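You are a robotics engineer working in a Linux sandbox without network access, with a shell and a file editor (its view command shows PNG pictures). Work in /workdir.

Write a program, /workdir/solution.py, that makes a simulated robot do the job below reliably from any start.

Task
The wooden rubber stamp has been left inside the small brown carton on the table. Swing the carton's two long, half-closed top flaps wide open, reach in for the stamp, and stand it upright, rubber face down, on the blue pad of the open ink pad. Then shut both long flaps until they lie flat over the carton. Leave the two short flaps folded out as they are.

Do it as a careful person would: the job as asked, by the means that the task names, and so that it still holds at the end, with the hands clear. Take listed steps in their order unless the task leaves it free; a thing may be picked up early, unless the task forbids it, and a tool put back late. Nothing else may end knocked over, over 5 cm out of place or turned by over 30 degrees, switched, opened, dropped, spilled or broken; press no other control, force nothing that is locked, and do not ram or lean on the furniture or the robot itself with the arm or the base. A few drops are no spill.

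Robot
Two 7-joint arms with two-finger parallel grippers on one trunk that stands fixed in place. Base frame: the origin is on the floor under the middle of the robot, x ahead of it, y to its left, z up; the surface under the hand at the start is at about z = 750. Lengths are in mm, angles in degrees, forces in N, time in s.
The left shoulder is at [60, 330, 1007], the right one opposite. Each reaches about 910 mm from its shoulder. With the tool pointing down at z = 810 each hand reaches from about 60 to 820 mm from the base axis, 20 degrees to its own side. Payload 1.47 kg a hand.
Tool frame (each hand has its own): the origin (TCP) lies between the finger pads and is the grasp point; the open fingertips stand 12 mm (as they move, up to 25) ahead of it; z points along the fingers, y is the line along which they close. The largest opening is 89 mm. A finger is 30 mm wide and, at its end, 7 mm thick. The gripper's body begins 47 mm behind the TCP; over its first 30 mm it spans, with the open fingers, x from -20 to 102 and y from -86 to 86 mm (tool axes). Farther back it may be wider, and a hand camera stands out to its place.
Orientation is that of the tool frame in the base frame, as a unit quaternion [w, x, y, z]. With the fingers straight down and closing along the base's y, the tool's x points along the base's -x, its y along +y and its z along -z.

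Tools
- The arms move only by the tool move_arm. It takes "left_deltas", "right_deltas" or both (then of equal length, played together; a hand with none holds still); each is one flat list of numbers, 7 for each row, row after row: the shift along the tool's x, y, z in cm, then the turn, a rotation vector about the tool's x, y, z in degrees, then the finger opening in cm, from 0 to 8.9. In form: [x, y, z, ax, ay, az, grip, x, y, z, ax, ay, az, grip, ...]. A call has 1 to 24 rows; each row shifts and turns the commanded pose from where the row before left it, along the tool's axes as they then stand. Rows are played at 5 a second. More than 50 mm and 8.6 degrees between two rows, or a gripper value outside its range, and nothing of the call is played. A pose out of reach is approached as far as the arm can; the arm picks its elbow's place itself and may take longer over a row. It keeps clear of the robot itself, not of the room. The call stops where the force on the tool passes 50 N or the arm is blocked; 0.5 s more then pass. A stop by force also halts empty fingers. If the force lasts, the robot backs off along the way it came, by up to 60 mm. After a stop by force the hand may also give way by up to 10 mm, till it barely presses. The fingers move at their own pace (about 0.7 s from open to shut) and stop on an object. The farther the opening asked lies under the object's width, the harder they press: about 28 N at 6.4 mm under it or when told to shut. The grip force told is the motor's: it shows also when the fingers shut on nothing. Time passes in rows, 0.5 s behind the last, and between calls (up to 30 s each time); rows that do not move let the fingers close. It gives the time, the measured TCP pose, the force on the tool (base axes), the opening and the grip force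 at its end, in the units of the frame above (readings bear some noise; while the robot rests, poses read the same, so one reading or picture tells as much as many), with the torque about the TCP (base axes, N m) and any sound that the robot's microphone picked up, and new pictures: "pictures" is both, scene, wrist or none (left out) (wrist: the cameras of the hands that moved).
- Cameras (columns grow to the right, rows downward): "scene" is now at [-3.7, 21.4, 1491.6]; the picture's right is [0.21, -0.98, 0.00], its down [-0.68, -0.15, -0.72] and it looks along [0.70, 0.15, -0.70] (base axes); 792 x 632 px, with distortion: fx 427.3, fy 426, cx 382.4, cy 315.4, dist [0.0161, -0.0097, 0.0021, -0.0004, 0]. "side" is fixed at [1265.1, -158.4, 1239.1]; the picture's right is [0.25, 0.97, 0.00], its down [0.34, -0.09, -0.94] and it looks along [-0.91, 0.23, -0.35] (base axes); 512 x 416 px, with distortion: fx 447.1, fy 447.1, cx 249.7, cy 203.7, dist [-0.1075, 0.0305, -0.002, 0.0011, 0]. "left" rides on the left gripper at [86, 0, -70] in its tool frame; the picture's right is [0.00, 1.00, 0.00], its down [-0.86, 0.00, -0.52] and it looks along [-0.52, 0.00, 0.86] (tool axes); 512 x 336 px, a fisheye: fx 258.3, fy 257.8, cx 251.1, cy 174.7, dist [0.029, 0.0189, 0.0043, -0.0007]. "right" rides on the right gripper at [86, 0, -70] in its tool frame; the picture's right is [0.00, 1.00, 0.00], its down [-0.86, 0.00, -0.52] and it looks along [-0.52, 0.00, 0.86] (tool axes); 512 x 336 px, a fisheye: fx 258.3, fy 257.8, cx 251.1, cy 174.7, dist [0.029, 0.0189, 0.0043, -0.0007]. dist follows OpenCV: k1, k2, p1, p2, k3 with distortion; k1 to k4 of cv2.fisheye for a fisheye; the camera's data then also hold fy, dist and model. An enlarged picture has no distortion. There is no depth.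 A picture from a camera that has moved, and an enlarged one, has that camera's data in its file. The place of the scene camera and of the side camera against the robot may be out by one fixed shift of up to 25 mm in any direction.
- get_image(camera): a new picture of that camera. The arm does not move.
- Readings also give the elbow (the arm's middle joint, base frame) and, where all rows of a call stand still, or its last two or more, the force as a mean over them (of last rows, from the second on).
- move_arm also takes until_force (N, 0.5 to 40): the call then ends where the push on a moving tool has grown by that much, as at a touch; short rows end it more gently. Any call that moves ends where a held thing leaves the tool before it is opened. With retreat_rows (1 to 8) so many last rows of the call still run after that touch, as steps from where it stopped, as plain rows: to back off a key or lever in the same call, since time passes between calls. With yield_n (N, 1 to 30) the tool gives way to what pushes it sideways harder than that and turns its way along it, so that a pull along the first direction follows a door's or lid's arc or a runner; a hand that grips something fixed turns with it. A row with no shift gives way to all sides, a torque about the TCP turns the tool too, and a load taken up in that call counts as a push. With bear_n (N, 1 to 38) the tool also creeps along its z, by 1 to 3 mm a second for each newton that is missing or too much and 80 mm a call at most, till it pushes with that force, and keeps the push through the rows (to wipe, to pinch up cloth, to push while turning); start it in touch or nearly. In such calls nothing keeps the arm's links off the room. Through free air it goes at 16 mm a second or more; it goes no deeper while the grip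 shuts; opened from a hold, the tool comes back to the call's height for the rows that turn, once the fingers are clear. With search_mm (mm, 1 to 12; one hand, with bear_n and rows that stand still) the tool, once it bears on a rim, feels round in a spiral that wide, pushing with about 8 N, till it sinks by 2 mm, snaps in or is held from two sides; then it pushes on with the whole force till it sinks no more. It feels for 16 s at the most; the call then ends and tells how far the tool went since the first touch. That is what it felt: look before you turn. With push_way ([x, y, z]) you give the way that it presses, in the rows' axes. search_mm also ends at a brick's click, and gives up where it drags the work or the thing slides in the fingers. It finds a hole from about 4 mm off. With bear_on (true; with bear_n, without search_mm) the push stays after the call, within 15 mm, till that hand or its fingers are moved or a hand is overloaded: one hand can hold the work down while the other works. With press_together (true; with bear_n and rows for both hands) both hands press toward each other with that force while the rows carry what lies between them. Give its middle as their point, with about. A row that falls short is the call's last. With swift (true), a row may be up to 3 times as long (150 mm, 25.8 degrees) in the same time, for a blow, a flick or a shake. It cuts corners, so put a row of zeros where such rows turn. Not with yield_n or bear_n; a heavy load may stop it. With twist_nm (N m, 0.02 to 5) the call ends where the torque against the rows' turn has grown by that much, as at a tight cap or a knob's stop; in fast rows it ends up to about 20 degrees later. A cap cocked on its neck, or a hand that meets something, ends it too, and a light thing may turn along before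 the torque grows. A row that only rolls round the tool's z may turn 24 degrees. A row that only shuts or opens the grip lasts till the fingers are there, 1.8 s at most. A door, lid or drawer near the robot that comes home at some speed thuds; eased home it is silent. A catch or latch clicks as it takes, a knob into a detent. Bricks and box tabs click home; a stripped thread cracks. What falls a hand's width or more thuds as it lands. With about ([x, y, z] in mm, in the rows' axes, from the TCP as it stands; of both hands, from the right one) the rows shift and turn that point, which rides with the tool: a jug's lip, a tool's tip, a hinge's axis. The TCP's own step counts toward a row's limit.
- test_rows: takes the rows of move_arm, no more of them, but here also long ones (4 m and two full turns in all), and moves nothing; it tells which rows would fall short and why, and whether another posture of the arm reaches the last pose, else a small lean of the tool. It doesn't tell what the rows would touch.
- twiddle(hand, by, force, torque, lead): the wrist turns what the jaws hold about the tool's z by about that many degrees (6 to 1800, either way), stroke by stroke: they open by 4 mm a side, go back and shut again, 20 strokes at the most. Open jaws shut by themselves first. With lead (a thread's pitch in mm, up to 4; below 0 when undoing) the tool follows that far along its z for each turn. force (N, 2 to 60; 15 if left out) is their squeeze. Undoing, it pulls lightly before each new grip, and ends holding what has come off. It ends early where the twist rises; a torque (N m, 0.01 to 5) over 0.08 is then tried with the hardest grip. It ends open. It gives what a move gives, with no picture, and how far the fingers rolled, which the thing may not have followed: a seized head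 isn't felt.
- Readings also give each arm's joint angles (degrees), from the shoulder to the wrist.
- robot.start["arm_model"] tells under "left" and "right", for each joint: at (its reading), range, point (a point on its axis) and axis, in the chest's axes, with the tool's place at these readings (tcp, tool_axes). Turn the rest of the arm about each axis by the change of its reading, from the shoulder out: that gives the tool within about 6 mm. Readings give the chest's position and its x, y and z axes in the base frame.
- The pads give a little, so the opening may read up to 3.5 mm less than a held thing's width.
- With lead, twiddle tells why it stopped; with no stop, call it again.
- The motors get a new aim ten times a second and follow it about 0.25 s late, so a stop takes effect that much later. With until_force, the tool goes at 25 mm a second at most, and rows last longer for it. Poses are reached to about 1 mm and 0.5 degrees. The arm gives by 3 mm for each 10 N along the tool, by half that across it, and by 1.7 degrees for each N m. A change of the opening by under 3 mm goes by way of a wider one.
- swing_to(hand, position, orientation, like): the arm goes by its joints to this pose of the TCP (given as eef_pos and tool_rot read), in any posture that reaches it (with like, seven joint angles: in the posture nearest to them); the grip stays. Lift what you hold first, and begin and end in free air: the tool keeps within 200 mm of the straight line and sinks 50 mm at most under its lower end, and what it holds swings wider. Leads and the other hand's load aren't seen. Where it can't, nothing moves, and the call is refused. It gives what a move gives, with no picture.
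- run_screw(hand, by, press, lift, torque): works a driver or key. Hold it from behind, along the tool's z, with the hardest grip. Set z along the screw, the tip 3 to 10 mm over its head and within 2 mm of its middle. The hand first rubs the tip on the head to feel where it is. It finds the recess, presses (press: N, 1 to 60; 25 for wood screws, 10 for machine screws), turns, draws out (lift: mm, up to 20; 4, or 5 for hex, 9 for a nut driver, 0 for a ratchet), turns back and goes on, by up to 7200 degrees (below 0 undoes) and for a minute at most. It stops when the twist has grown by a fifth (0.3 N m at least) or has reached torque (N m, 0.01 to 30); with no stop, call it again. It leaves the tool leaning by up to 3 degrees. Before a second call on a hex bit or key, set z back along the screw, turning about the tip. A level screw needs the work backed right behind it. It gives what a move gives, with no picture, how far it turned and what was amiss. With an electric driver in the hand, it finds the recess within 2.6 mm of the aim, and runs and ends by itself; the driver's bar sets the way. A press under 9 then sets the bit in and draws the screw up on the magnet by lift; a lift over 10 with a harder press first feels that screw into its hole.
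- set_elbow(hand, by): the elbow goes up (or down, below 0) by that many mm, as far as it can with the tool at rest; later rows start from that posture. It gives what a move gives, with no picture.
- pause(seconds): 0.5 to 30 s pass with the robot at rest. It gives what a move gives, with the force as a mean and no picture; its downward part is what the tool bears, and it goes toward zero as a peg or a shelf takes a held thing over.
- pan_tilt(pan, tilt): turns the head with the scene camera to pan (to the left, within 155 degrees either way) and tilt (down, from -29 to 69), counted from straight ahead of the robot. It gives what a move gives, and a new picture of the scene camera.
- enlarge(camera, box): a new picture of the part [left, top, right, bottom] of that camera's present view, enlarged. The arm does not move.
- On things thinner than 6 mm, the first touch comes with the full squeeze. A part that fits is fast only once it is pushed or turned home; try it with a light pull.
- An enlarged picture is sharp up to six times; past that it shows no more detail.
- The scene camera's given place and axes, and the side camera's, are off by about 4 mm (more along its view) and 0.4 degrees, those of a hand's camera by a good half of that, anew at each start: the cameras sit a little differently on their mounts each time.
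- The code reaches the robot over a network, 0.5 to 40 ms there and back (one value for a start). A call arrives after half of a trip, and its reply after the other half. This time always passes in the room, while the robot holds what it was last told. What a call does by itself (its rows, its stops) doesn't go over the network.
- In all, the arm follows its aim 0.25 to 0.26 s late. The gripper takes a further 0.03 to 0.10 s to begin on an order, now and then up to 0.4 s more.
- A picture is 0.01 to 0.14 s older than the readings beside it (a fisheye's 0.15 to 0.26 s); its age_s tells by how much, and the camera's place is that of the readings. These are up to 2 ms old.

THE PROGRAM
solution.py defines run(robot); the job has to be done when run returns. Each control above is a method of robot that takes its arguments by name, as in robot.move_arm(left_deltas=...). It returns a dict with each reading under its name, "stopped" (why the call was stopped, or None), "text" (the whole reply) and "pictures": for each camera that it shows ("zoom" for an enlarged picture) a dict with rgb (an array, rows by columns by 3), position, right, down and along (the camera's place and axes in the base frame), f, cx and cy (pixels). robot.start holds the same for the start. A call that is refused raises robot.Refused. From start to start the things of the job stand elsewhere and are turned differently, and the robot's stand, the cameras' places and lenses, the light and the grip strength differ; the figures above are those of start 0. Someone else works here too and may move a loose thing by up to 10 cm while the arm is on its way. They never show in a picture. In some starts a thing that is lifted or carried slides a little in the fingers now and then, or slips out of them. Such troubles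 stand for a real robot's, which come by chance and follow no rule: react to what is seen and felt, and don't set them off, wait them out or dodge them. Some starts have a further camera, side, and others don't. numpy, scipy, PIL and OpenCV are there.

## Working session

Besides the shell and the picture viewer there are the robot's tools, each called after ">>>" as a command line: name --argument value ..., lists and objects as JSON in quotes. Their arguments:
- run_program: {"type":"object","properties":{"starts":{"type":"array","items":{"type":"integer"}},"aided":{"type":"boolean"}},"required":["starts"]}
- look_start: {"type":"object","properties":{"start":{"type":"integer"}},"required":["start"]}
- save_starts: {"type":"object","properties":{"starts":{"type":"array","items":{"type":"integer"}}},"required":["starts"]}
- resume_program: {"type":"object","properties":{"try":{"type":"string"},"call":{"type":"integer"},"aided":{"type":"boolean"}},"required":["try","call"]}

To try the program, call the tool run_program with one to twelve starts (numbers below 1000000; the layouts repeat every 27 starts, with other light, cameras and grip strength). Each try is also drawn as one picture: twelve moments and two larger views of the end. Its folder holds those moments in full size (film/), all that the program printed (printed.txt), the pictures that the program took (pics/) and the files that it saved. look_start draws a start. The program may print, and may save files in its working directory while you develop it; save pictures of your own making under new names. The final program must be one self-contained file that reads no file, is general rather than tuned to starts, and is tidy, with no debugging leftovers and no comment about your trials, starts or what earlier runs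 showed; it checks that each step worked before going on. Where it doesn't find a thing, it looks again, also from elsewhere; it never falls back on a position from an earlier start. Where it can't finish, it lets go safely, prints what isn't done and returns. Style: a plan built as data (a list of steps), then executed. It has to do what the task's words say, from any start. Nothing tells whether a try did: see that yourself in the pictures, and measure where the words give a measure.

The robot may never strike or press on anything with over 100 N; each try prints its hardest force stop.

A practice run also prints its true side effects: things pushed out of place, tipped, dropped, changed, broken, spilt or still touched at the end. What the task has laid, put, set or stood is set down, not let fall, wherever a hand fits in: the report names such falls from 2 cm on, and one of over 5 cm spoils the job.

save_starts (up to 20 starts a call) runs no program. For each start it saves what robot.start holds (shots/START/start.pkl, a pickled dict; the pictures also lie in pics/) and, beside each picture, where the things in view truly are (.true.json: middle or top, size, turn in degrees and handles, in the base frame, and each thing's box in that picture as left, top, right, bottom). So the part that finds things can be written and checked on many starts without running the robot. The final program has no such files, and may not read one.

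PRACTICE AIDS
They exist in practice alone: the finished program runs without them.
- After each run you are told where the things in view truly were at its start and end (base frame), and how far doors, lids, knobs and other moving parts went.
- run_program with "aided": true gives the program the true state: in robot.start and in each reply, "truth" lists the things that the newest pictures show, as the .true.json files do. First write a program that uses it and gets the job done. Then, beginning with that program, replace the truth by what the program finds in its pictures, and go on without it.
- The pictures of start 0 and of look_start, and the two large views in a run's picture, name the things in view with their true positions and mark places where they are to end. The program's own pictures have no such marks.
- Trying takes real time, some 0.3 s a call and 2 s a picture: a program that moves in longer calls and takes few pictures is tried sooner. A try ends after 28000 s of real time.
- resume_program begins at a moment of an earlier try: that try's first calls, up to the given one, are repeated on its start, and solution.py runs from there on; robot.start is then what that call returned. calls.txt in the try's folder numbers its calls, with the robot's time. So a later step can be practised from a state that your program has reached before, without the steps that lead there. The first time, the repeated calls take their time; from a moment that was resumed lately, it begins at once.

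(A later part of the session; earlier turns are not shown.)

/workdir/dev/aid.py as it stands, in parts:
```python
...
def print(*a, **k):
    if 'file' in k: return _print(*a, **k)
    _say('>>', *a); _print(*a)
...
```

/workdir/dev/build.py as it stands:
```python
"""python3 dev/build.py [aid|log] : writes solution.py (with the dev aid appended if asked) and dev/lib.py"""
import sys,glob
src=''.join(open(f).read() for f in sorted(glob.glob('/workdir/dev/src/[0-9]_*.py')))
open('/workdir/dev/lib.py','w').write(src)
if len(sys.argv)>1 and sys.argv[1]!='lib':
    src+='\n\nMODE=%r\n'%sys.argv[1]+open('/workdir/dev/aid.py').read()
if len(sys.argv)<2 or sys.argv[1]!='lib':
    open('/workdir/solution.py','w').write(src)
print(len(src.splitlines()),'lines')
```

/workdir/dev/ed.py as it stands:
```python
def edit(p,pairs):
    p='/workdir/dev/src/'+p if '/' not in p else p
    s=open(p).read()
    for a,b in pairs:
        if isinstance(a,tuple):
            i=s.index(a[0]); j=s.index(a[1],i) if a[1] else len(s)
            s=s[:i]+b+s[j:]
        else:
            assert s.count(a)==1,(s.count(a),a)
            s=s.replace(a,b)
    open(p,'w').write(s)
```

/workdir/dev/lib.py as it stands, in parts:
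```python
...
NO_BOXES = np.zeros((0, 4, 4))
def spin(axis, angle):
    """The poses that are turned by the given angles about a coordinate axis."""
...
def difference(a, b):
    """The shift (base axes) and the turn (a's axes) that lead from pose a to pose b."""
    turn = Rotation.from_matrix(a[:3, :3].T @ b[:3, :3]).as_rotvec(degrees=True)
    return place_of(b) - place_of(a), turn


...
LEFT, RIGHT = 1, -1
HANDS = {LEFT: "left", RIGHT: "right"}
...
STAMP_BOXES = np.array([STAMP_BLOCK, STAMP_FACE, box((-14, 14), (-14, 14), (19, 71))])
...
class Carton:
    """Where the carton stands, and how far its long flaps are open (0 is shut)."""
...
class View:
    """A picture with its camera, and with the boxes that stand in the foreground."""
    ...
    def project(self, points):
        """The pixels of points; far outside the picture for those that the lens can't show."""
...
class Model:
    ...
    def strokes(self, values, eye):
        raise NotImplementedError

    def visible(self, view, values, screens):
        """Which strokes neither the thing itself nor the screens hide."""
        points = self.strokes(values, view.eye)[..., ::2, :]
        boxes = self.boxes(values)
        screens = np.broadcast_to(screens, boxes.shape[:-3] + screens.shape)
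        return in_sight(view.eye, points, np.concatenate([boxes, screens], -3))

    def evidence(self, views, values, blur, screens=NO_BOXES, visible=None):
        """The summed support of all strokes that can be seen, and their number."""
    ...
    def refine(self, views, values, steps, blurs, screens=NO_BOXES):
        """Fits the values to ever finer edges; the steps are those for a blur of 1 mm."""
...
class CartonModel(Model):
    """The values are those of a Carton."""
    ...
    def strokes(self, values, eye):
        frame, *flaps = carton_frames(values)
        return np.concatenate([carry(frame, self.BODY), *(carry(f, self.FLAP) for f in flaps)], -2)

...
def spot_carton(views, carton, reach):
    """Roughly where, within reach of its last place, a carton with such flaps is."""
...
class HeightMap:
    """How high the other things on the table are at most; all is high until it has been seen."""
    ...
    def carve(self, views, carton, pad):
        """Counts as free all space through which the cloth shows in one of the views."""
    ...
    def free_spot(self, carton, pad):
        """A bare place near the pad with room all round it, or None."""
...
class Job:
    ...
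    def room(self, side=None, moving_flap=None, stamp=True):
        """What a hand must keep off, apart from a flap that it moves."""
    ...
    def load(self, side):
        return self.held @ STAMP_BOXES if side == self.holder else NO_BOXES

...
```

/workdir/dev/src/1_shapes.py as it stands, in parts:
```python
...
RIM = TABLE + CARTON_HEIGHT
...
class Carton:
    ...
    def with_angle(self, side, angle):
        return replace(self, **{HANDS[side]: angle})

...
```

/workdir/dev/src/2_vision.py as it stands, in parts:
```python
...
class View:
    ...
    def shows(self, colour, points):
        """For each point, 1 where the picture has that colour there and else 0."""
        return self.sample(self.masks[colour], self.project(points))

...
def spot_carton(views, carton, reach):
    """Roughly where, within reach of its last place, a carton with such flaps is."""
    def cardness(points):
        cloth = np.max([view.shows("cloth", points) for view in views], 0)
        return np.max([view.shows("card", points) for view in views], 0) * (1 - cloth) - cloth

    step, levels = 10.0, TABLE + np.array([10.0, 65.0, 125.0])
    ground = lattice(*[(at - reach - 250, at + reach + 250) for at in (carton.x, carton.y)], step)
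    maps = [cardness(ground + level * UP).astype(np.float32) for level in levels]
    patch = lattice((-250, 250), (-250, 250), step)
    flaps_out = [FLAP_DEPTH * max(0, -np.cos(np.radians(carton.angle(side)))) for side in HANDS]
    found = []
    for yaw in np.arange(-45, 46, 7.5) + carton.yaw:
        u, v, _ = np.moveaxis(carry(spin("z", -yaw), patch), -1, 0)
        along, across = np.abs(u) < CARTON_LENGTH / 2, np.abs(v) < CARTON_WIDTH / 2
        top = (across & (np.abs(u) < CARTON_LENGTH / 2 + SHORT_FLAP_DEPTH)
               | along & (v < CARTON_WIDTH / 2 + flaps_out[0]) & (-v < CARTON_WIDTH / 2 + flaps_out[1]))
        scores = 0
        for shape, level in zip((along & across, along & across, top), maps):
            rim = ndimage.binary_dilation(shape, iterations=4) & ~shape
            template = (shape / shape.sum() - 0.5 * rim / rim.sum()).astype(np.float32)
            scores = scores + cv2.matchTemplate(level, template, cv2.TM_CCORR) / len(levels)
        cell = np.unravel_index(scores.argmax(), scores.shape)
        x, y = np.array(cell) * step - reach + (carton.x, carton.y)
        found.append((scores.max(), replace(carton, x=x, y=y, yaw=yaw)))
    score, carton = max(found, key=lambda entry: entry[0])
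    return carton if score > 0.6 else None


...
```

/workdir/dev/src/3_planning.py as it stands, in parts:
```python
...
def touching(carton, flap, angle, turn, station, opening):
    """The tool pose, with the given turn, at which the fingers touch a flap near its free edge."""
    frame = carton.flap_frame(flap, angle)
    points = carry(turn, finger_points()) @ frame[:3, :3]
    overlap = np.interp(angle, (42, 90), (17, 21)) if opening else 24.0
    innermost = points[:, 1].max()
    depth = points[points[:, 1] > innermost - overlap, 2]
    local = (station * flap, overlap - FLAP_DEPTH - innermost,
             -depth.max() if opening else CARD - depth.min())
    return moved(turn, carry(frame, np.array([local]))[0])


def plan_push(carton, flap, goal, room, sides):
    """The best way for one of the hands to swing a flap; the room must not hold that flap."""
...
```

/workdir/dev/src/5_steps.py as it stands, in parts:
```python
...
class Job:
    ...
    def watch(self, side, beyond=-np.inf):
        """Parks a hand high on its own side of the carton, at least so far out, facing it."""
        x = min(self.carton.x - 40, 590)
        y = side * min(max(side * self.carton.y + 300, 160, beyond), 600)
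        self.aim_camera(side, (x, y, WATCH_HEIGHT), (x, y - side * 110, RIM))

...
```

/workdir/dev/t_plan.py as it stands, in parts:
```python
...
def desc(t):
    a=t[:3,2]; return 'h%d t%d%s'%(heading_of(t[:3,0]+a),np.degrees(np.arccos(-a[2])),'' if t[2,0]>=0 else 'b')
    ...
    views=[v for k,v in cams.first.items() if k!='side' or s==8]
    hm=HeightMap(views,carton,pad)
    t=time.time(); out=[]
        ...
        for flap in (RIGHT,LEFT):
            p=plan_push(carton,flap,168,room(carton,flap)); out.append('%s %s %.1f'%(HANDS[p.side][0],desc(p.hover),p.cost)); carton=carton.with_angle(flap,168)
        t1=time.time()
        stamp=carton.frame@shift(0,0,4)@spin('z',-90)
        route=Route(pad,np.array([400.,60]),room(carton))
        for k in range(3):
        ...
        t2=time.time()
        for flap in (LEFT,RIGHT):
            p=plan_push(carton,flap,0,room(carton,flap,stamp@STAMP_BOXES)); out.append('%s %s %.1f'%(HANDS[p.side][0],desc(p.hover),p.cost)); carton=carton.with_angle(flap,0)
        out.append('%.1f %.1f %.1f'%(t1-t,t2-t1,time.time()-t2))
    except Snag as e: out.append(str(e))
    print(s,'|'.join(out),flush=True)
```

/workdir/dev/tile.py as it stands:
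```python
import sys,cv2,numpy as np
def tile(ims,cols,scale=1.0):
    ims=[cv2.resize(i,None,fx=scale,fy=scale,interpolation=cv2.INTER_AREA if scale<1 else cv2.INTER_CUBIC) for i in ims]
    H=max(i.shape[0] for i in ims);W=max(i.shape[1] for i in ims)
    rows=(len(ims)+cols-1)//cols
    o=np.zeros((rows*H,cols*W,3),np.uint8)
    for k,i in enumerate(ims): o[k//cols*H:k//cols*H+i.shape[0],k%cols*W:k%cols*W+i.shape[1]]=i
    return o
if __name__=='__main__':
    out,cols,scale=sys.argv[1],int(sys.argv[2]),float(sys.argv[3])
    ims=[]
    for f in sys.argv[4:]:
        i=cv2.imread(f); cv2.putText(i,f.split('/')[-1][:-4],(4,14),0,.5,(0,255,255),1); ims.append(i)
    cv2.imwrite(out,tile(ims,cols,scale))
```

>>> run_program --starts '[3,9,15]' --aided true

```text
start 3: the program ran to its end; ended at 34 s after 28 calls; force stops 0; side effects: none; picture: runs/010_start3/film.png
truly, at the start (base frame, mm): small carton front flap middle [650.0, -99.0, 911.0], turned to 42.0 degrees (shut 0.0, open 170.0); small carton back flap middle [650.0, 19.0, 911.0], turned to 42.0 degrees (shut 0.0, open 170.0); rubber stamp middle [650.0, -40.0, 790.0], turned -90.0 degrees; ink pad top [736.0, 177.0, 764.0], turned 116.0 degrees; small carton left flap middle [485.0, -40.0, 880.0], turned to 170.0 degrees (shut 0.0, open 170.0); wire nippers middle [420.0, 285.0, 754.0], turned -94.0 degrees
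truly, at the end (base frame, mm): small carton front flap middle [650.0, -99.0, 911.0], turned to 42.0 degrees (shut 0.0, open 170.0); small carton back flap middle [650.0, 19.0, 911.0], turned to 42.0 degrees (shut 0.0, open 170.0); rubber stamp middle [650.0, -40.0, 790.0], turned -90.0 degrees; ink pad top [736.0, 177.0, 764.0], turned 116.0 degrees; small carton left flap middle [485.0, -40.0, 880.0], turned to 170.0 degrees (shut 0.0, open 170.0); top blue notebook cover middle [456.0, 513.0, 912.0], turned to -0.0 degrees (shut 0.0, open 178.0); notebook middle [456.0, 511.0, 909.0], turned -86.0 degrees; notebook middle [453.0, 507.0, 903.0], turned -87.0 degrees; notebook middle [451.0, 500.0, 890.0], turned -86.0 degrees; notebook middle [448.0, 505.0, 896.0], turned -86.0 degrees; notebook middle [451.0, 498.0, 883.0], turned -85.0 degrees; notebook middle [452.0, 495.0, 877.0], turned -85.0 degrees; blue nipper grip middle [454.0, 280.0, 754.0], turned to 22.0 degrees (shut 22.0, open 0.0); notebook middle [453.0, 494.0, 870.0], turned -86.0 degrees; notebook middle [451.0, 490.0, 864.0], turned -86.0 degrees; notebook middle [453.0, 489.0, 857.0], turned -85.0 degrees
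truly, parts that move: small carton front flap turns from 0 (shut) to 170 (open) degrees: 42 at the start, 42 to 42 on the way, 42 at the end; small carton back flap turns from 0 (shut) to 170 (open) degrees: 42 at the start, 42 to 42 on the way, 42 at the end; small carton left flap turns from 0 (shut) to 170 (open) degrees: 170 at the start, 170 to 170 on the way, 170 at the end; top blue notebook cover turns from 0 (shut) to 178 (open) degrees: -0 at the start, -0 to -0 on the way, -0 at the end; blue nipper grip turns from 22 (shut) to 0 (open) degrees: 22 at the start, 22 to 22 on the way, 22 at the end; small carton right flap turns from 0 (shut) to 170 (open) degrees: 170 at the start, 170 to 170 on the way, 170 at the end; red nipper grip turns from 22 (shut) to 0 (open) degrees: 22 at the start, 22 to 22 on the way, 22 at the end; top pink notebook cover turns from 0 (shut) to 178 (open) degrees: -0 at the start, -0 to -0 on the way, -0 at the end
open the right long flap: no hand has room to swing the right flap
open the right long flap: no hand has room to swing the right flap
open the right long flap: no hand has room to swing the right flap
open the right long flap: no hand has room to swing the right flap
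open the right long flap: no hand has room to swing the right flap
Not done: open the right long flap; open the left long flap; stand the stamp on the ink pad; fold both long flaps in; shut the left long flap; shut the right long flap; leave the stamp standing on the ink pad; take the hands clear (no hand has room to swing the right flap)

start 9: the program ran to its end; ended at 34 s after 28 calls; force stops 0; side effects: none; picture: runs/010_start9/film.png
truly, at the start (base frame, mm): small carton front flap middle [600.0, -99.0, 911.0], turned to 42.0 degrees (shut 0.0, open 170.0); small carton back flap middle [600.0, 19.0, 911.0], turned to 42.0 degrees (shut 0.0, open 170.0); rubber stamp middle [600.0, -40.0, 790.0], turned -90.0 degrees; ink pad top [742.0, 135.0, 764.0], turned 62.0 degrees; small carton left flap middle [435.0, -40.0, 880.0], turned to 170.0 degrees (shut 0.0, open 170.0); small carton middle [600.0, -40.0, 815.0], turned 0.0 degrees; wire nippers middle [370.0, 285.0, 754.0], turned -94.0 degrees; blue nipper grip middle [404.0, 280.0, 754.0], turned to 22.0 degrees (shut 22.0, open 0.0); top blue notebook cover middle [406.0, 513.0, 912.0], turned to -0.0 degrees (shut 0.0, open 178.0); notebook middle [406.0, 511.0, 909.0], turned -86.0 degrees; notebook middle [403.0, 507.0, 903.0], turned -87.0 degrees; notebook middle [398.0, 505.0, 896.0], turned -86.0 degrees; notebook middle [401.0, 500.0, 890.0], turned -86.0 degrees; notebook middle [401.0, 498.0, 883.0], turned -85.0 degrees; notebook middle [402.0, 495.0, 877.0], turned -85.0 degrees; notebook middle [403.0, 494.0, 870.0], turned -86.0 degrees
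truly, at the end (base frame, mm): small carton front flap middle [600.0, -99.0, 911.0], turned to 42.0 degrees (shut 0.0, open 170.0); small carton back flap middle [600.0, 19.0, 911.0], turned to 42.0 degrees (shut 0.0, open 170.0); rubber stamp middle [600.0, -40.0, 790.0], turned -90.0 degrees; ink pad top [742.0, 135.0, 764.0], turned 62.0 degrees; small carton left flap middle [435.0, -40.0, 880.0], turned to 170.0 degrees (shut 0.0, open 170.0); top blue notebook cover middle [406.0, 513.0, 912.0], turned to -0.0 degrees (shut 0.0, open 178.0); notebook middle [406.0, 511.0, 909.0], turned -86.0 degrees; notebook middle [403.0, 507.0, 903.0], turned -87.0 degrees; wire nippers middle [657.0, -305.0, 754.0], turned 180.0 degrees; notebook middle [401.0, 500.0, 890.0], turned -86.0 degrees; notebook middle [398.0, 505.0, 896.0], turned -86.0 degrees; notebook middle [401.0, 498.0, 883.0], turned -85.0 degrees; blue nipper grip middle [404.0, 280.0, 754.0], turned to 22.0 degrees (shut 22.0, open 0.0); notebook middle [402.0, 495.0, 877.0], turned -85.0 degrees; red nipper grip middle [654.0, -339.0, 754.0], turned to 22.0 degrees (shut 22.0, open 0.0); notebook middle [403.0, 494.0, 870.0], turned -86.0 degrees
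truly, parts that move: small carton front flap turns from 0 (shut) to 170 (open) degrees: 42 at the start, 42 to 42 on the way, 42 at the end; small carton back flap turns from 0 (shut) to 170 (open) degrees: 42 at the start, 42 to 42 on the way, 42 at the end; small carton left flap turns from 0 (shut) to 170 (open) degrees: 170 at the start, 170 to 170 on the way, 170 at the end; blue nipper grip turns from 22 (shut) to 0 (open) degrees: 22 at the start, 22 to 22 on the way, 22 at the end; top blue notebook cover turns from 0 (shut) to 178 (open) degrees: -0 at the start, -0 to -0 on the way, -0 at the end; red nipper grip turns from 22 (shut) to 0 (open) degrees: 22 at the start, 22 to 22 on the way, 22 at the end; small carton right flap turns from 0 (shut) to 170 (open) degrees: 170 at the start, 170 to 170 on the way, 170 at the end; top pink notebook cover turns from 0 (shut) to 178 (open) degrees: -0 at the start, -0 to -0 on the way, -0 at the end
open the right long flap: no hand has room to swing the right flap
open the right long flap: no hand has room to swing the right flap
open the right long flap: no hand has room to swing the right flap
open the right long flap: no hand has room to swing the right flap
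open the right long flap: no hand has room to swing the right flap
Not done: open the right long flap; open the left long flap; stand the stamp on the ink pad; fold both long flaps in; shut the left long flap; shut the right long flap; leave the stamp standing on the ink pad; take the hands clear (no hand has room to swing the right flap)

start 15: the program ran to its end; ended at 33 s after 28 calls; force stops 0; side effects: none; picture: runs/010_start15/film.png
truly, at the start (base frame, mm): small carton front flap middle [650.0, -149.0, 911.0], turned to 42.0 degrees (shut 0.0, open 170.0); small carton back flap middle [650.0, -31.0, 911.0], turned to 42.0 degrees (shut 0.0, open 170.0); rubber stamp middle [650.0, -90.0, 790.0], turned -90.0 degrees; ink pad top [633.0, 96.0, 764.0], turned -85.0 degrees; small carton left flap middle [485.0, -90.0, 880.0], turned to 170.0 degrees (shut 0.0, open 170.0); wire nippers middle [420.0, 235.0, 754.0], turned -94.0 degrees; small carton middle [650.0, -90.0, 815.0], turned 0.0 degrees; blue nipper grip middle [454.0, 230.0, 754.0], turned to 22.0 degrees (shut 22.0, open 0.0); wire offcut middle [388.0, 295.0, 754.0], turned -80.0 degrees; notebook middle [453.0, 457.0, 903.0], turned -87.0 degrees; notebook middle [456.0, 461.0, 909.0], turned -86.0 degrees; top blue notebook cover middle [456.0, 463.0, 912.0], turned to -0.0 degrees (shut 0.0, open 178.0); notebook middle [451.0, 450.0, 890.0], turned -86.0 degrees; notebook middle [448.0, 455.0, 896.0], turned -86.0 degrees; wire offcut middle [390.0, 322.0, 754.0], turned -70.0 degrees; notebook middle [451.0, 448.0, 883.0], turned -85.0 degrees
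truly, at the end (base frame, mm): small carton front flap middle [650.0, -149.0, 911.0], turned to 42.0 degrees (shut 0.0, open 170.0); small carton back flap middle [650.0, -31.0, 911.0], turned to 42.0 degrees (shut 0.0, open 170.0); rubber stamp middle [650.0, -90.0, 790.0], turned -90.0 degrees; ink pad top [633.0, 96.0, 764.0], turned -85.0 degrees; small carton left flap middle [485.0, -90.0, 880.0], turned to 170.0 degrees (shut 0.0, open 170.0); top blue notebook cover middle [456.0, 463.0, 912.0], turned to -0.0 degrees (shut 0.0, open 178.0); notebook middle [456.0, 461.0, 909.0], turned -86.0 degrees; notebook middle [453.0, 457.0, 903.0], turned -87.0 degrees; notebook middle [451.0, 450.0, 890.0], turned -86.0 degrees; notebook middle [448.0, 455.0, 896.0], turned -86.0 degrees; notebook middle [451.0, 448.0, 883.0], turned -85.0 degrees; notebook middle [452.0, 445.0, 877.0], turned -85.0 degrees; blue nipper grip middle [454.0, 230.0, 754.0], turned to 22.0 degrees (shut 22.0, open 0.0); notebook middle [453.0, 444.0, 870.0], turned -86.0 degrees; ink pad middle [669.0, 100.0, 758.0], turned -85.0 degrees; notebook middle [451.0, 440.0, 864.0], turned -86.0 degrees
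truly, parts that move: small carton front flap turns from 0 (shut) to 170 (open) degrees: 42 at the start, 42 to 42 on the way, 42 at the end; small carton back flap turns from 0 (shut) to 170 (open) degrees: 42 at the start, 42 to 42 on the way, 42 at the end; small carton left flap turns from 0 (shut) to 170 (open) degrees: 170 at the start, 170 to 170 on the way, 170 at the end; blue nipper grip turns from 22 (shut) to 0 (open) degrees: 22 at the start, 22 to 22 on the way, 22 at the end; top blue notebook cover turns from 0 (shut) to 178 (open) degrees: -0 at the start, -0 to -0 on the way, -0 at the end; small carton right flap turns from 0 (shut) to 170 (open) degrees: 170 at the start, 170 to 170 on the way, 170 at the end; red nipper grip turns from 22 (shut) to 0 (open) degrees: 22 at the start, 22 to 22 on the way, 22 at the end
open the right long flap: no hand has room to swing the right flap
open the right long flap: no hand has room to swing the right flap
open the right long flap: no hand has room to swing the right flap
open the right long flap: no hand has room to swing the right flap
open the right long flap: no hand has room to swing the right flap
Not done: open the right long flap; open the left long flap; stand the stamp on the ink pad; fold both long flaps in; shut the left long flap; shut the right long flap; leave the stamp standing on the ink pad; take the hands clear (no hand has room to swing the right flap)
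```

```bash
cd /workdir/dev && python3 - <<'EOF'
from ed import edit
edit('3_planning.py',[('(17, 21)) if opening','(14.5, 20)) if opening')])
s=open('t_plan.py').read()
s=s.replace('hm=HeightMap(views,carton,pad)','hm=HeightMap(); hm.carve(views,carton,pad)').replace('room(carton,flap))','room(carton,flap),HANDS)').replace('np.array([400.,60])','hm.free_spot(carton,pad)')
s=s.replace('''        for flap in (LEFT,RIGHT):
''','''        for flap in (LEFT,RIGHT):
            p=plan_push(carton,flap,45,room(carton,flap,stamp@STAMP_BOXES),[flap]); out.append('%s %s %.1f'%(HANDS[p.side][0],desc(p.hover),p.cost))
        carton=replace(carton,left=45,right=45)
        for flap in (LEFT,RIGHT):
''').replace('0,room(carton,flap,stamp@STAMP_BOXES));','0,room(carton,flap,stamp@STAMP_BOXES),HANDS);')
open('t_plan.py','w').write(s)
EOF
cat > replay.py <<'EOF'
import sys,pickle,glob,time
sys.path.insert(0,'/workdir/dev')
import lib
from lib import *
from tile import tile
np.set_printoptions(precision=1,suppress=True,linewidth=200)
def rich(a):
    if isinstance(a,dict) and 'view' in a:
        p=dict(a['view']); p['rgb']=cv2.imdecode(p['rgb'],1); return View(p,a['fg'])
    if isinstance(a,dict) and 'carton' in a: return Carton(*a['carton'])
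    if isinstance(a,list): return [rich(x) for x in a]
    return a
def events(fn,pattern='*'):
    for f in sorted(glob.glob(f'/workdir/runs/{pattern}/ev.pkl')):
        for k,e in enumerate(pickle.load(open(f,'rb'))['ev']):
            if e['fn']==fn: yield f.split('/')[-2]+':%d'%k,e
def event(tag):
    r,k=tag.split(':'); return pickle.load(open(f'/workdir/runs/{r}/ev.pkl','rb'))['ev'][int(k)]
def perr(r,t):
    return min((difference(t,r@spin('z',a)) for a in (0,180)),key=lambda e:np.linalg.norm(e[1]))
def draw(view,items,text='',gain=1.0,scale=1):
    im=(view.picture['rgb'][...,::-1]*gain).clip(0,255).astype(np.uint8).copy()
    im[view.unhidden==0]=(im[view.unhidden==0]*0.7+(60,0,0)).astype(np.uint8)
    im=cv2.resize(im,None,fx=scale,fy=scale,interpolation=cv2.INTER_CUBIC)
    for model,values,col,screens in items:
        p=view.project(model.strokes(values,view.eye))[::2][model.visible(view,values,screens)]
        for u in (p+.5)*scale-.5: cv2.circle(im,tuple(int(x) for x in u.round()),1,col,-1)
    cv2.putText(im,text,(4,14),0,.5,(0,255,255),1); return im
EOF
cd .. && python3 dev/build.py aid && python3 dev/t_plan.py 3 9 15 16 10 20 && python3 - <<'EOF'
import sys; sys.path.insert(0,'dev')
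from replay import *
ims=[]
for tag in ('009_start16:0','009_start16:26'):
    e=event(tag); a=rich(e['args']); r=rich(e['result']); t=rich(e['truth'])
    for v in a[0]: ims.append(draw(v,[(CartonModel(),t.values,(0,255,0),NO_BOXES)][:0],tag,scale=1.5))
cv2.imwrite('dev/t.png',tile(ims,2))
EOF
```

```text
1563 lines
3 r h0 t25 2.5|l h0 t35 0.3|[l h-90 t14 c8-> h-64 t15 c7 back ask0]|l h-75 t54 1.8|r h75 t54 2.0|l h0 t35 0.3|r h0 t35 0.2|1.0 1.3 2.8
9 r h0 t25 2.5|l h0 t35 0.4|[l h0 t29 c11-> h29 t29 c25  ask58]|[l h-10 t50 c25-> h-68 t50 c12 back ask0]|l h-75 t54 1.8|r h75 t54 2.1|l h0 t35 0.3|r h0 t35 0.2|0.9 4.2 2.8
15 r h0 t25 2.5|l h0 t35 0.4|[l h0 t29 c11-> h29 t29 c25  ask25]|[l h-50 t40 c25-> h-75 t40 c14 back ask0]|l h-75 t54 1.9|r h75 t54 2.2|l h0 t35 0.3|r h0 t35 0.1|1.0 4.5 2.7
16 r h0 t25 2.5|l h0 t35 0.4|[l h0 t29 c11-> h-30 t29 c25  ask79]|[l h0 t50 c25-> h-79 t50 c14 back ask0]|l h-75 t54 1.6|r h75 t54 2.2|l h0 t35 0.3|r h0 t35 0.1|0.9 4.7 2.8
10 r h0 t25 2.7|l h0 t35 0.5|[l h0 t29 c11-> h35 t29 c25  ask-0]|l h-75 t54 2.2|r h75 t54 2.3|l h0 t35 0.5|r h0 t35 0.3|1.1 1.7 3.0
20 r h0 t25 2.4|l h0 t35 1.0|[l h-60 t14 c8-> h0 t15 c25 back ask0]|l h-75 t54 1.5|r h75 t54 2.5|l h0 t35 0.7|r h0 t35 0.1|1.1 1.3 2.6
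```

View /workdir/dev/t.png

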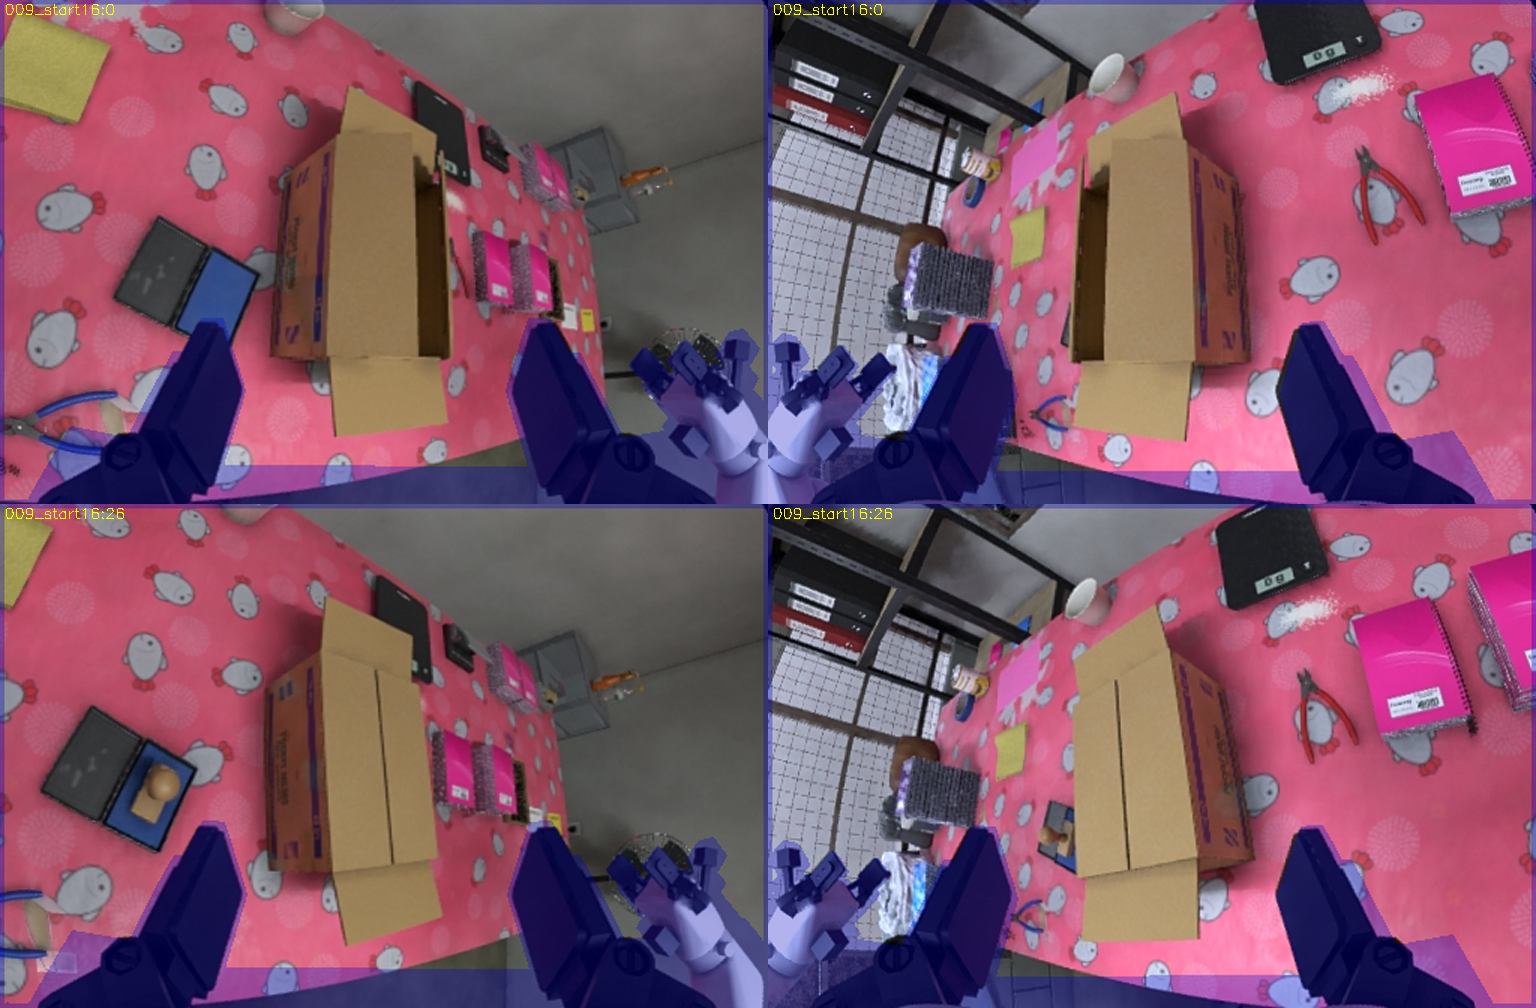

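```bash
cd /workdir && python3 - <<'EOF'
import sys; sys.path.insert(0,'dev')
from replay import *
ims=[]
e=event('009_start16:0'); a=rich(e['args']); r=rich(e['result']); t=rich(e['truth'])
m=CartonModel()
c=spot_carton(a[0],a[1],130); print(a[1],c)
c=Carton(*m.refine(a[0],c.values,(1,1,.4,0,0),(8,4,2))); print(c)
for base in (c,t):
  for flap in (1,-1):
    angles=np.arange(0,70,5.)
    tr=np.array([base.with_angle(flap,x).values for x in angles])
    for v in a[0]:
        tot,cnt=m.evidence([v],tr,1.5); print(flap,(tot-.25*cnt).round(0),cnt.round(0))
for v in a[0]:
    im=draw(v,[(m,t.values,(0,255,0),NO_BOXES)],'',scale=3)[200:950,350:1100]; ims.append(im)
cv2.imwrite('dev/t.png',tile(ims,2))
EOF
```

```text
Carton(x=np.float64(650.0), y=np.float64(-90.0), yaw=np.float64(0.0), left=np.float64(45.0), right=np.float64(45.0)) Carton(x=np.float64(650.0), y=np.float64(-80.0), yaw=np.float64(0.0), left=np.float64(45.0), right=np.float64(45.0))
Carton(x=np.float64(650.8), y=np.float64(-88.8), yaw=np.float64(0.32000000000000006), left=np.float64(45.0), right=np.float64(45.0))
1 [116. 117. 117. 117. 119. 121. 131. 115. 118. 117. 126. 124. 108.  96.] [405. 404. 401. 401. 400. 397. 397. 362. 362. 363. 383. 384. 384. 387.]
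1 [56. 55. 57. 58. 82. 52. 55. 63. 66. 79. 54. 49. 49. 51.] [277. 278. 279. 281. 320. 323. 327. 330. 362. 362. 362. 362. 362. 362.]
-1 [ 99. 100. 102. 104. 128.  97. 100. 105. 118. 117.  97.  96. 103.  97.] [277. 278. 279. 281. 321. 324. 328. 331. 363. 363. 363. 363. 363. 363.]
-1 [81. 82. 82. 82. 83. 83. 85. 75. 79. 79. 81. 70. 62. 60.] [405. 404. 401. 401. 400. 397. 397. 362. 362. 362. 383. 384. 384. 385.]
1 [120. 122. 123. 124. 126. 131. 142. 125. 127. 127. 137. 136. 125. 107.] [405. 404. 401. 401. 400. 397. 397. 362. 362. 363. 384. 384. 385. 385.]
1 [42. 42. 42. 45. 67. 40. 40. 48. 53. 70. 45. 37. 38. 38.] [277. 278. 279. 280. 319. 322. 326. 329. 361. 361. 361. 361. 361. 361.]
-1 [ 93.  93.  94.  95. 115.  89.  93. 101. 115. 116.  96.  97. 100.  96.] [277. 278. 279. 280. 320. 323. 327. 330. 362. 362. 362. 362. 362. 362.]
-1 [75. 75. 75. 75. 75. 75. 75. 65. 69. 70. 68. 60. 57. 57.] [405. 404. 401. 401. 400. 397. 397. 362. 362. 361. 382. 383. 383. 384.]
```

View /workdir/dev/t.png

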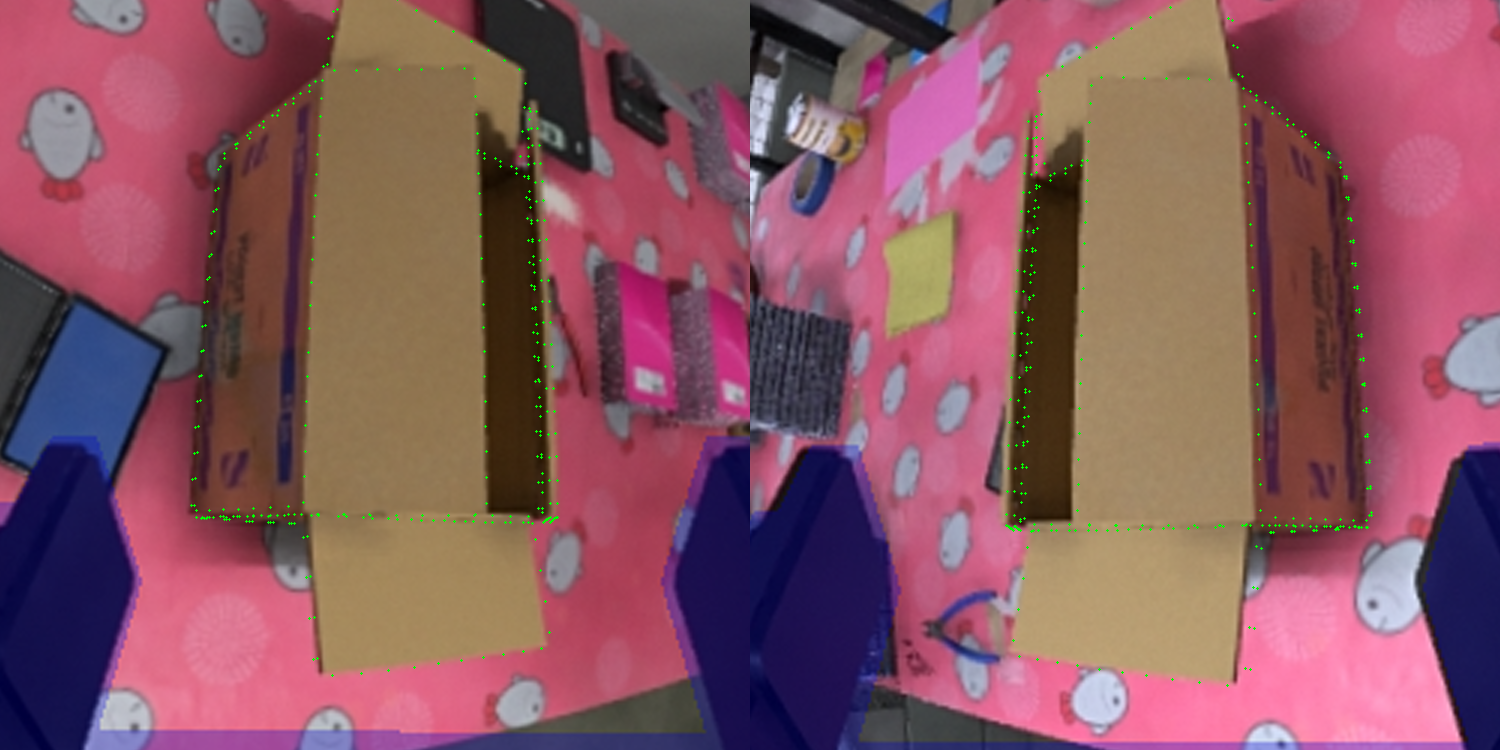

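```bash
cd /workdir/dev && python3 - <<'EOF'
from ed import edit
edit('5_steps.py',[
('y = side * min(max(side * self.carton.y + 300, 160, beyond), 600)','y = side * min(max(side * self.carton.y + 175, beyond), 600)'),
('(x, y - side * 110, RIM))','(x, y - side * 60, RIM))'),
])
edit('2_vision.py',[
(('        cloth = np.max([view.shows("cloth", points) for view in views], 0)','\n    step, levels'),'''        card, cloth = (sum(view.shows(colour, points) for view in views) for colour in ("card", "cloth"))
        return (card - cloth) / np.maximum(card + cloth, 1)
'''),
('return carton if score > 0.6 else None','return carton if score > 0.5 else None'),
])
EOF
cd .. && python3 dev/build.py aid
```

```text
1563 lines
```

>>> run_program --starts '[3,9,15,20]' --aided true

```text
start 3: the program ran to its end; ended at 236 s after 151 calls; force stops 0; side effects: none; picture: runs/011_start3/film.png
truly, at the start (base frame, mm): small carton front flap middle [650.0, -99.0, 911.0], turned to 42.0 degrees (shut 0.0, open 170.0); small carton back flap middle [650.0, 19.0, 911.0], turned to 42.0 degrees (shut 0.0, open 170.0); rubber stamp middle [650.0, -40.0, 790.0], turned -90.0 degrees; ink pad top [736.0, 177.0, 764.0], turned 116.0 degrees; small carton left flap middle [485.0, -40.0, 880.0], turned to 170.0 degrees (shut 0.0, open 170.0); wire nippers middle [420.0, 285.0, 754.0], turned -94.0 degrees
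truly, at the end (base frame, mm): small carton front flap middle [650.0, -89.0, 882.0], turned to -0.0 degrees (shut 0.0, open 170.0); small carton back flap middle [649.0, 3.0, 884.0], turned to 2.9 degrees (shut 0.0, open 170.0); rubber stamp middle [738.0, 177.0, 800.0], turned -74.0 degrees; ink pad top [736.0, 177.0, 764.0], turned 116.0 degrees; small carton left flap middle [485.0, -45.0, 880.0], turned to 170.0 degrees (shut 0.0, open 170.0); small carton middle [649.0, -43.0, 815.0], turned 1.0 degrees; small carton right flap middle [814.0, -41.0, 880.0], turned to 170.0 degrees (shut 0.0, open 170.0); ink pad middle [703.0, 161.0, 758.0], turned 116.0 degrees; wire nippers middle [707.0, -305.0, 754.0], turned 180.0 degrees; blue nipper grip middle [454.0, 280.0, 754.0], turned to 22.0 degrees (shut 22.0, open 0.0); red nipper grip middle [704.0, -339.0, 754.0], turned to 22.0 degrees (shut 22.0, open 0.0); wire nippers middle [420.0, 285.0, 754.0], turned -94.0 degrees; top pink notebook cover middle [725.0, -439.0, 783.0], turned to -0.0 degrees (shut 0.0, open 178.0); notebook middle [715.0, -441.0, 780.0], turned -90.0 degrees; notebook middle [716.0, -443.0, 773.0], turned -89.0 degrees; notebook middle [716.0, -442.0, 766.0], turned -90.0 degrees
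truly, parts that move: small carton front flap turns from 0 (shut) to 170 (open) degrees: 42 at the start, -0 to 166.6 on the way, -0 at the end; small carton back flap turns from 0 (shut) to 170 (open) degrees: 42 at the start, 2.9 to 166.5 on the way, 2.9 at the end; small carton left flap turns from 0 (shut) to 170 (open) degrees: 170 at the start, 170 to 170 on the way, 170 at the end; top blue notebook cover turns from 0 (shut) to 178 (open) degrees: -0 at the start, -0 to -0 on the way, -0 at the end; small carton right flap turns from 0 (shut) to 170 (open) degrees: 170 at the start, 170 to 170 on the way, 170 at the end; blue nipper grip turns from 22 (shut) to 0 (open) degrees: 22 at the start, 22 to 22 on the way, 22 at the end; red nipper grip turns from 22 (shut) to 0 (open) degrees: 22 at the start, 22 to 22 on the way, 22 at the end; top pink notebook cover turns from 0 (shut) to 178 (open) degrees: -0 at the start, -0 to -0 on the way, -0 at the end
Done.

start 9: the program ran to its end; ended at 275 s after 172 calls; force stops 0; side effects: none; picture: runs/011_start9/film.png
truly, at the start (base frame, mm): small carton front flap middle [600.0, -99.0, 911.0], turned to 42.0 degrees (shut 0.0, open 170.0); small carton back flap middle [600.0, 19.0, 911.0], turned to 42.0 degrees (shut 0.0, open 170.0); rubber stamp middle [600.0, -40.0, 790.0], turned -90.0 degrees; ink pad top [742.0, 135.0, 764.0], turned 62.0 degrees; small carton left flap middle [435.0, -40.0, 880.0], turned to 170.0 degrees (shut 0.0, open 170.0); small carton middle [600.0, -40.0, 815.0], turned 0.0 degrees; wire nippers middle [370.0, 285.0, 754.0], turned -94.0 degrees; blue nipper grip middle [404.0, 280.0, 754.0], turned to 22.0 degrees (shut 22.0, open 0.0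); top blue notebook cover middle [406.0, 513.0, 912.0], turned to -0.0 degrees (shut 0.0, open 178.0); notebook middle [406.0, 511.0, 909.0], turned -86.0 degrees; notebook middle [403.0, 507.0, 903.0], turned -87.0 degrees; notebook middle [398.0, 505.0, 896.0], turned -86.0 degrees; notebook middle [401.0, 500.0, 890.0], turned -86.0 degrees; notebook middle [401.0, 498.0, 883.0], turned -85.0 degrees; notebook middle [402.0, 495.0, 877.0], turned -85.0 degrees; notebook middle [403.0, 494.0, 870.0], turned -86.0 degrees
truly, at the end (base frame, mm): small carton front flap middle [600.0, -94.0, 882.0], turned to -0.0 degrees (shut 0.0, open 170.0); small carton back flap middle [597.0, -2.0, 882.0], turned to -0.0 degrees (shut 0.0, open 170.0); rubber stamp middle [743.0, 135.0, 800.0], turned -119.0 degrees; ink pad top [742.0, 135.0, 764.0], turned 62.0 degrees; small carton left flap middle [434.0, -54.0, 880.0], turned to 170.0 degrees (shut 0.0, open 170.0); small carton middle [598.0, -48.0, 815.0], turned 2.0 degrees; small carton right flap middle [763.0, -42.0, 880.0], turned to 170.0 degrees (shut 0.0, open 170.0); wire nippers middle [657.0, -305.0, 754.0], turned 180.0 degrees; red nipper grip middle [654.0, -339.0, 754.0], turned to 22.0 degrees (shut 22.0, open 0.0); ink pad middle [710.0, 152.0, 758.0], turned 62.0 degrees; blue nipper grip middle [404.0, 280.0, 754.0], turned to 22.0 degrees (shut 22.0, open 0.0); wire nippers middle [370.0, 285.0, 754.0], turned -94.0 degrees; top pink notebook cover middle [675.0, -439.0, 783.0], turned to -0.0 degrees (shut 0.0, open 178.0); notebook middle [665.0, -441.0, 780.0], turned -90.0 degrees; notebook middle [666.0, -443.0, 773.0], turned -89.0 degrees; notebook middle [666.0, -442.0, 766.0], turned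 -90.0 degrees
truly, parts that move: small carton front flap turns from 0 (shut) to 170 (open) degrees: 42 at the start, -0 to 167.1 on the way, -0 at the end; small carton back flap turns from 0 (shut) to 170 (open) degrees: 42 at the start, -0 to 165.4 on the way, -0 at the end; small carton left flap turns from 0 (shut) to 170 (open) degrees: 170 at the start, 170 to 170 on the way, 170 at the end; blue nipper grip turns from 22 (shut) to 0 (open) degrees: 22 at the start, 22 to 22 on the way, 22 at the end; top blue notebook cover turns from 0 (shut) to 178 (open) degrees: -0 at the start, -0 to -0 on the way, -0 at the end; small carton right flap turns from 0 (shut) to 170 (open) degrees: 170 at the start, 170 to 170 on the way, 170 at the end; red nipper grip turns from 22 (shut) to 0 (open) degrees: 22 at the start, 22 to 22 on the way, 22 at the end; top pink notebook cover turns from 0 (shut) to 178 (open) degrees: -0 at the start, -0 to -0 on the way, -0 at the end
Done.

start 15: the program ran to its end; ended at 274 s after 172 calls; force stops 0; side effects: none; picture: runs/011_start15/film.png
truly, at the start (base frame, mm): small carton front flap middle [650.0, -149.0, 911.0], turned to 42.0 degrees (shut 0.0, open 170.0); small carton back flap middle [650.0, -31.0, 911.0], turned to 42.0 degrees (shut 0.0, open 170.0); rubber stamp middle [650.0, -90.0, 790.0], turned -90.0 degrees; ink pad top [633.0, 96.0, 764.0], turned -85.0 degrees; small carton left flap middle [485.0, -90.0, 880.0], turned to 170.0 degrees (shut 0.0, open 170.0); wire nippers middle [420.0, 235.0, 754.0], turned -94.0 degrees; small carton middle [650.0, -90.0, 815.0], turned 0.0 degrees; blue nipper grip middle [454.0, 230.0, 754.0], turned to 22.0 degrees (shut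 22.0, open 0.0); wire offcut middle [388.0, 295.0, 754.0], turned -80.0 degrees; notebook middle [453.0, 457.0, 903.0], turned -87.0 degrees; notebook middle [456.0, 461.0, 909.0], turned -86.0 degrees; top blue notebook cover middle [456.0, 463.0, 912.0], turned to -0.0 degrees (shut 0.0, open 178.0); notebook middle [451.0, 450.0, 890.0], turned -86.0 degrees; notebook middle [448.0, 455.0, 896.0], turned -86.0 degrees; wire offcut middle [390.0, 322.0, 754.0], turned -70.0 degrees; notebook middle [451.0, 448.0, 883.0], turned -85.0 degrees
truly, at the end (base frame, mm): small carton front flap middle [650.0, -138.0, 882.0], turned to -0.0 degrees (shut 0.0, open 170.0); small carton back flap middle [649.0, -46.0, 882.0], turned to -0.0 degrees (shut 0.0, open 170.0); rubber stamp middle [633.0, 96.0, 800.0], turned -85.0 degrees; ink pad top [633.0, 96.0, 764.0], turned -85.0 degrees; small carton left flap middle [484.0, -94.0, 880.0], turned to 170.0 degrees (shut 0.0, open 170.0); small carton middle [649.0, -92.0, 815.0], turned 1.0 degrees; ink pad middle [669.0, 100.0, 758.0], turned -85.0 degrees; small carton right flap middle [814.0, -91.0, 880.0], turned to 170.0 degrees (shut 0.0, open 170.0); wire nippers middle [707.0, -355.0, 754.0], turned 180.0 degrees; blue nipper grip middle [454.0, 230.0, 754.0], turned to 22.0 degrees (shut 22.0, open 0.0); wire nippers middle [420.0, 235.0, 754.0], turned -94.0 degrees; red nipper grip middle [704.0, -389.0, 754.0], turned to 22.0 degrees (shut 22.0, open 0.0); top pink notebook cover middle [725.0, -489.0, 783.0], turned to -0.0 degrees (shut 0.0, open 178.0); notebook middle [715.0, -491.0, 780.0], turned -90.0 degrees; notebook middle [716.0, -493.0, 773.0], turned -89.0 degrees; wire offcut middle [388.0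, 295.0, 754.0], turned -80.0 degrees
truly, parts that move: small carton front flap turns from 0 (shut) to 170 (open) degrees: 42 at the start, -0 to 166.5 on the way, -0 at the end; small carton back flap turns from 0 (shut) to 170 (open) degrees: 42 at the start, -0 to 166.2 on the way, -0 at the end; small carton left flap turns from 0 (shut) to 170 (open) degrees: 170 at the start, 170 to 170 on the way, 170 at the end; blue nipper grip turns from 22 (shut) to 0 (open) degrees: 22 at the start, 22 to 22 on the way, 22 at the end; top blue notebook cover turns from 0 (shut) to 178 (open) degrees: -0 at the start, -0 to -0 on the way, -0 at the end; small carton right flap turns from 0 (shut) to 170 (open) degrees: 170 at the start, 170 to 170 on the way, 170 at the end; red nipper grip turns from 22 (shut) to 0 (open) degrees: 22 at the start, 22 to 22 on the way, 22 at the end; top pink notebook cover turns from 0 (shut) to 178 (open) degrees: -0 at the start, -0 to -0 on the way, -0 at the end
Done.

start 20: the program ran to its end; ended at 237 s after 151 calls; force stops 0; side effects: none; picture: runs/011_start20/film.png
truly, at the start (base frame, mm): small carton front flap middle [600.0, -199.0, 911.0], turned to 42.0 degrees (shut 0.0, open 170.0); small carton back flap middle [600.0, -81.0, 911.0], turned to 42.0 degrees (shut 0.0, open 170.0); rubber stamp middle [600.0, -140.0, 790.0], turned -90.0 degrees; ink pad top [773.0, 171.0, 764.0], turned 150.0 degrees; small carton left flap middle [435.0, -140.0, 880.0], turned to 170.0 degrees (shut 0.0, open 170.0); wire nippers middle [370.0, 185.0, 754.0], turned -94.0 degrees; blue nipper grip middle [403.0, 180.0, 754.0], turned to 22.0 degrees (shut 22.0, open 0.0); notebook middle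 [403.0, 407.0, 903.0], turned -87.0 degrees; notebook middle [406.0, 411.0, 909.0], turned -86.0 degrees; top blue notebook cover middle [406.0, 413.0, 912.0], turned to -0.0 degrees (shut 0.0, open 178.0); notebook middle [401.0, 400.0, 890.0], turned -86.0 degrees; notebook middle [398.0, 405.0, 896.0], turned -86.0 degrees; notebook middle [401.0, 398.0, 883.0], turned -85.0 degrees; notebook middle [402.0, 395.0, 877.0], turned -85.0 degrees; notebook middle [403.0, 394.0, 870.0], turned -86.0 degrees; notebook middle [400.0, 390.0, 864.0], turned -86.0 degrees
truly, at the end (base frame, mm): small carton front flap middle [599.0, -191.0, 882.0], turned to -0.0 degrees (shut 0.0, open 170.0); small carton back flap middle [598.0, -99.0, 882.0], turned to 0.6 degrees (shut 0.0, open 170.0); rubber stamp middle [772.0, 172.0, 800.0], turned -30.0 degrees; ink pad top [774.0, 171.0, 764.0], turned 150.0 degrees; small carton left flap middle [434.0, -147.0, 880.0], turned to 170.0 degrees (shut 0.0, open 170.0); small carton middle [599.0, -145.0, 815.0], turned 1.0 degrees; small carton right flap middle [763.0, -142.0, 880.0], turned to 170.0 degrees (shut 0.0, open 170.0); wire nippers middle [657.0, -405.0, 754.0], turned 180.0 degrees; red nipper grip middle [654.0, -439.0, 754.0], turned to 22.0 degrees (shut 22.0, open 0.0); blue nipper grip middle [403.0, 180.0, 754.0], turned to 22.0 degrees (shut 22.0, open 0.0); wire nippers middle [370.0, 185.0, 754.0], turned -94.0 degrees; top pink notebook cover middle [675.0, -539.0, 783.0], turned to -0.0 degrees (shut 0.0, open 178.0); notebook middle [665.0, -541.0, 780.0], turned -90.0 degrees; notebook middle [666.0, -542.0, 773.0], turned -89.0 degrees; notebook middle [666.0, -542.0, 766.0], turned -90.0 degrees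; notebook middle [667.0, -541.0, 760.0], turned -90.0 degrees
truly, parts that move: small carton front flap turns from 0 (shut) to 170 (open) degrees: 42 at the start, -0 to 165.3 on the way, -0 at the end; small carton back flap turns from 0 (shut) to 170 (open) degrees: 42 at the start, 0.6 to 165.4 on the way, 0.6 at the end; small carton left flap turns from 0 (shut) to 170 (open) degrees: 170 at the start, 170 to 170 on the way, 170 at the end; blue nipper grip turns from 22 (shut) to 0 (open) degrees: 22 at the start, 22 to 22 on the way, 22 at the end; top blue notebook cover turns from 0 (shut) to 178 (open) degrees: -0 at the start, -0 to -0 on the way, -0 at the end; small carton right flap turns from 0 (shut) to 170 (open) degrees: 170 at the start, 170 to 170 on the way, 170 at the end; red nipper grip turns from 22 (shut) to 0 (open) degrees: 22 at the start, 22 to 22 on the way, 22 at the end; top pink notebook cover turns from 0 (shut) to 178 (open) degrees: -0 at the start, -0 to -0 on the way, -0 at the end
Done.
```

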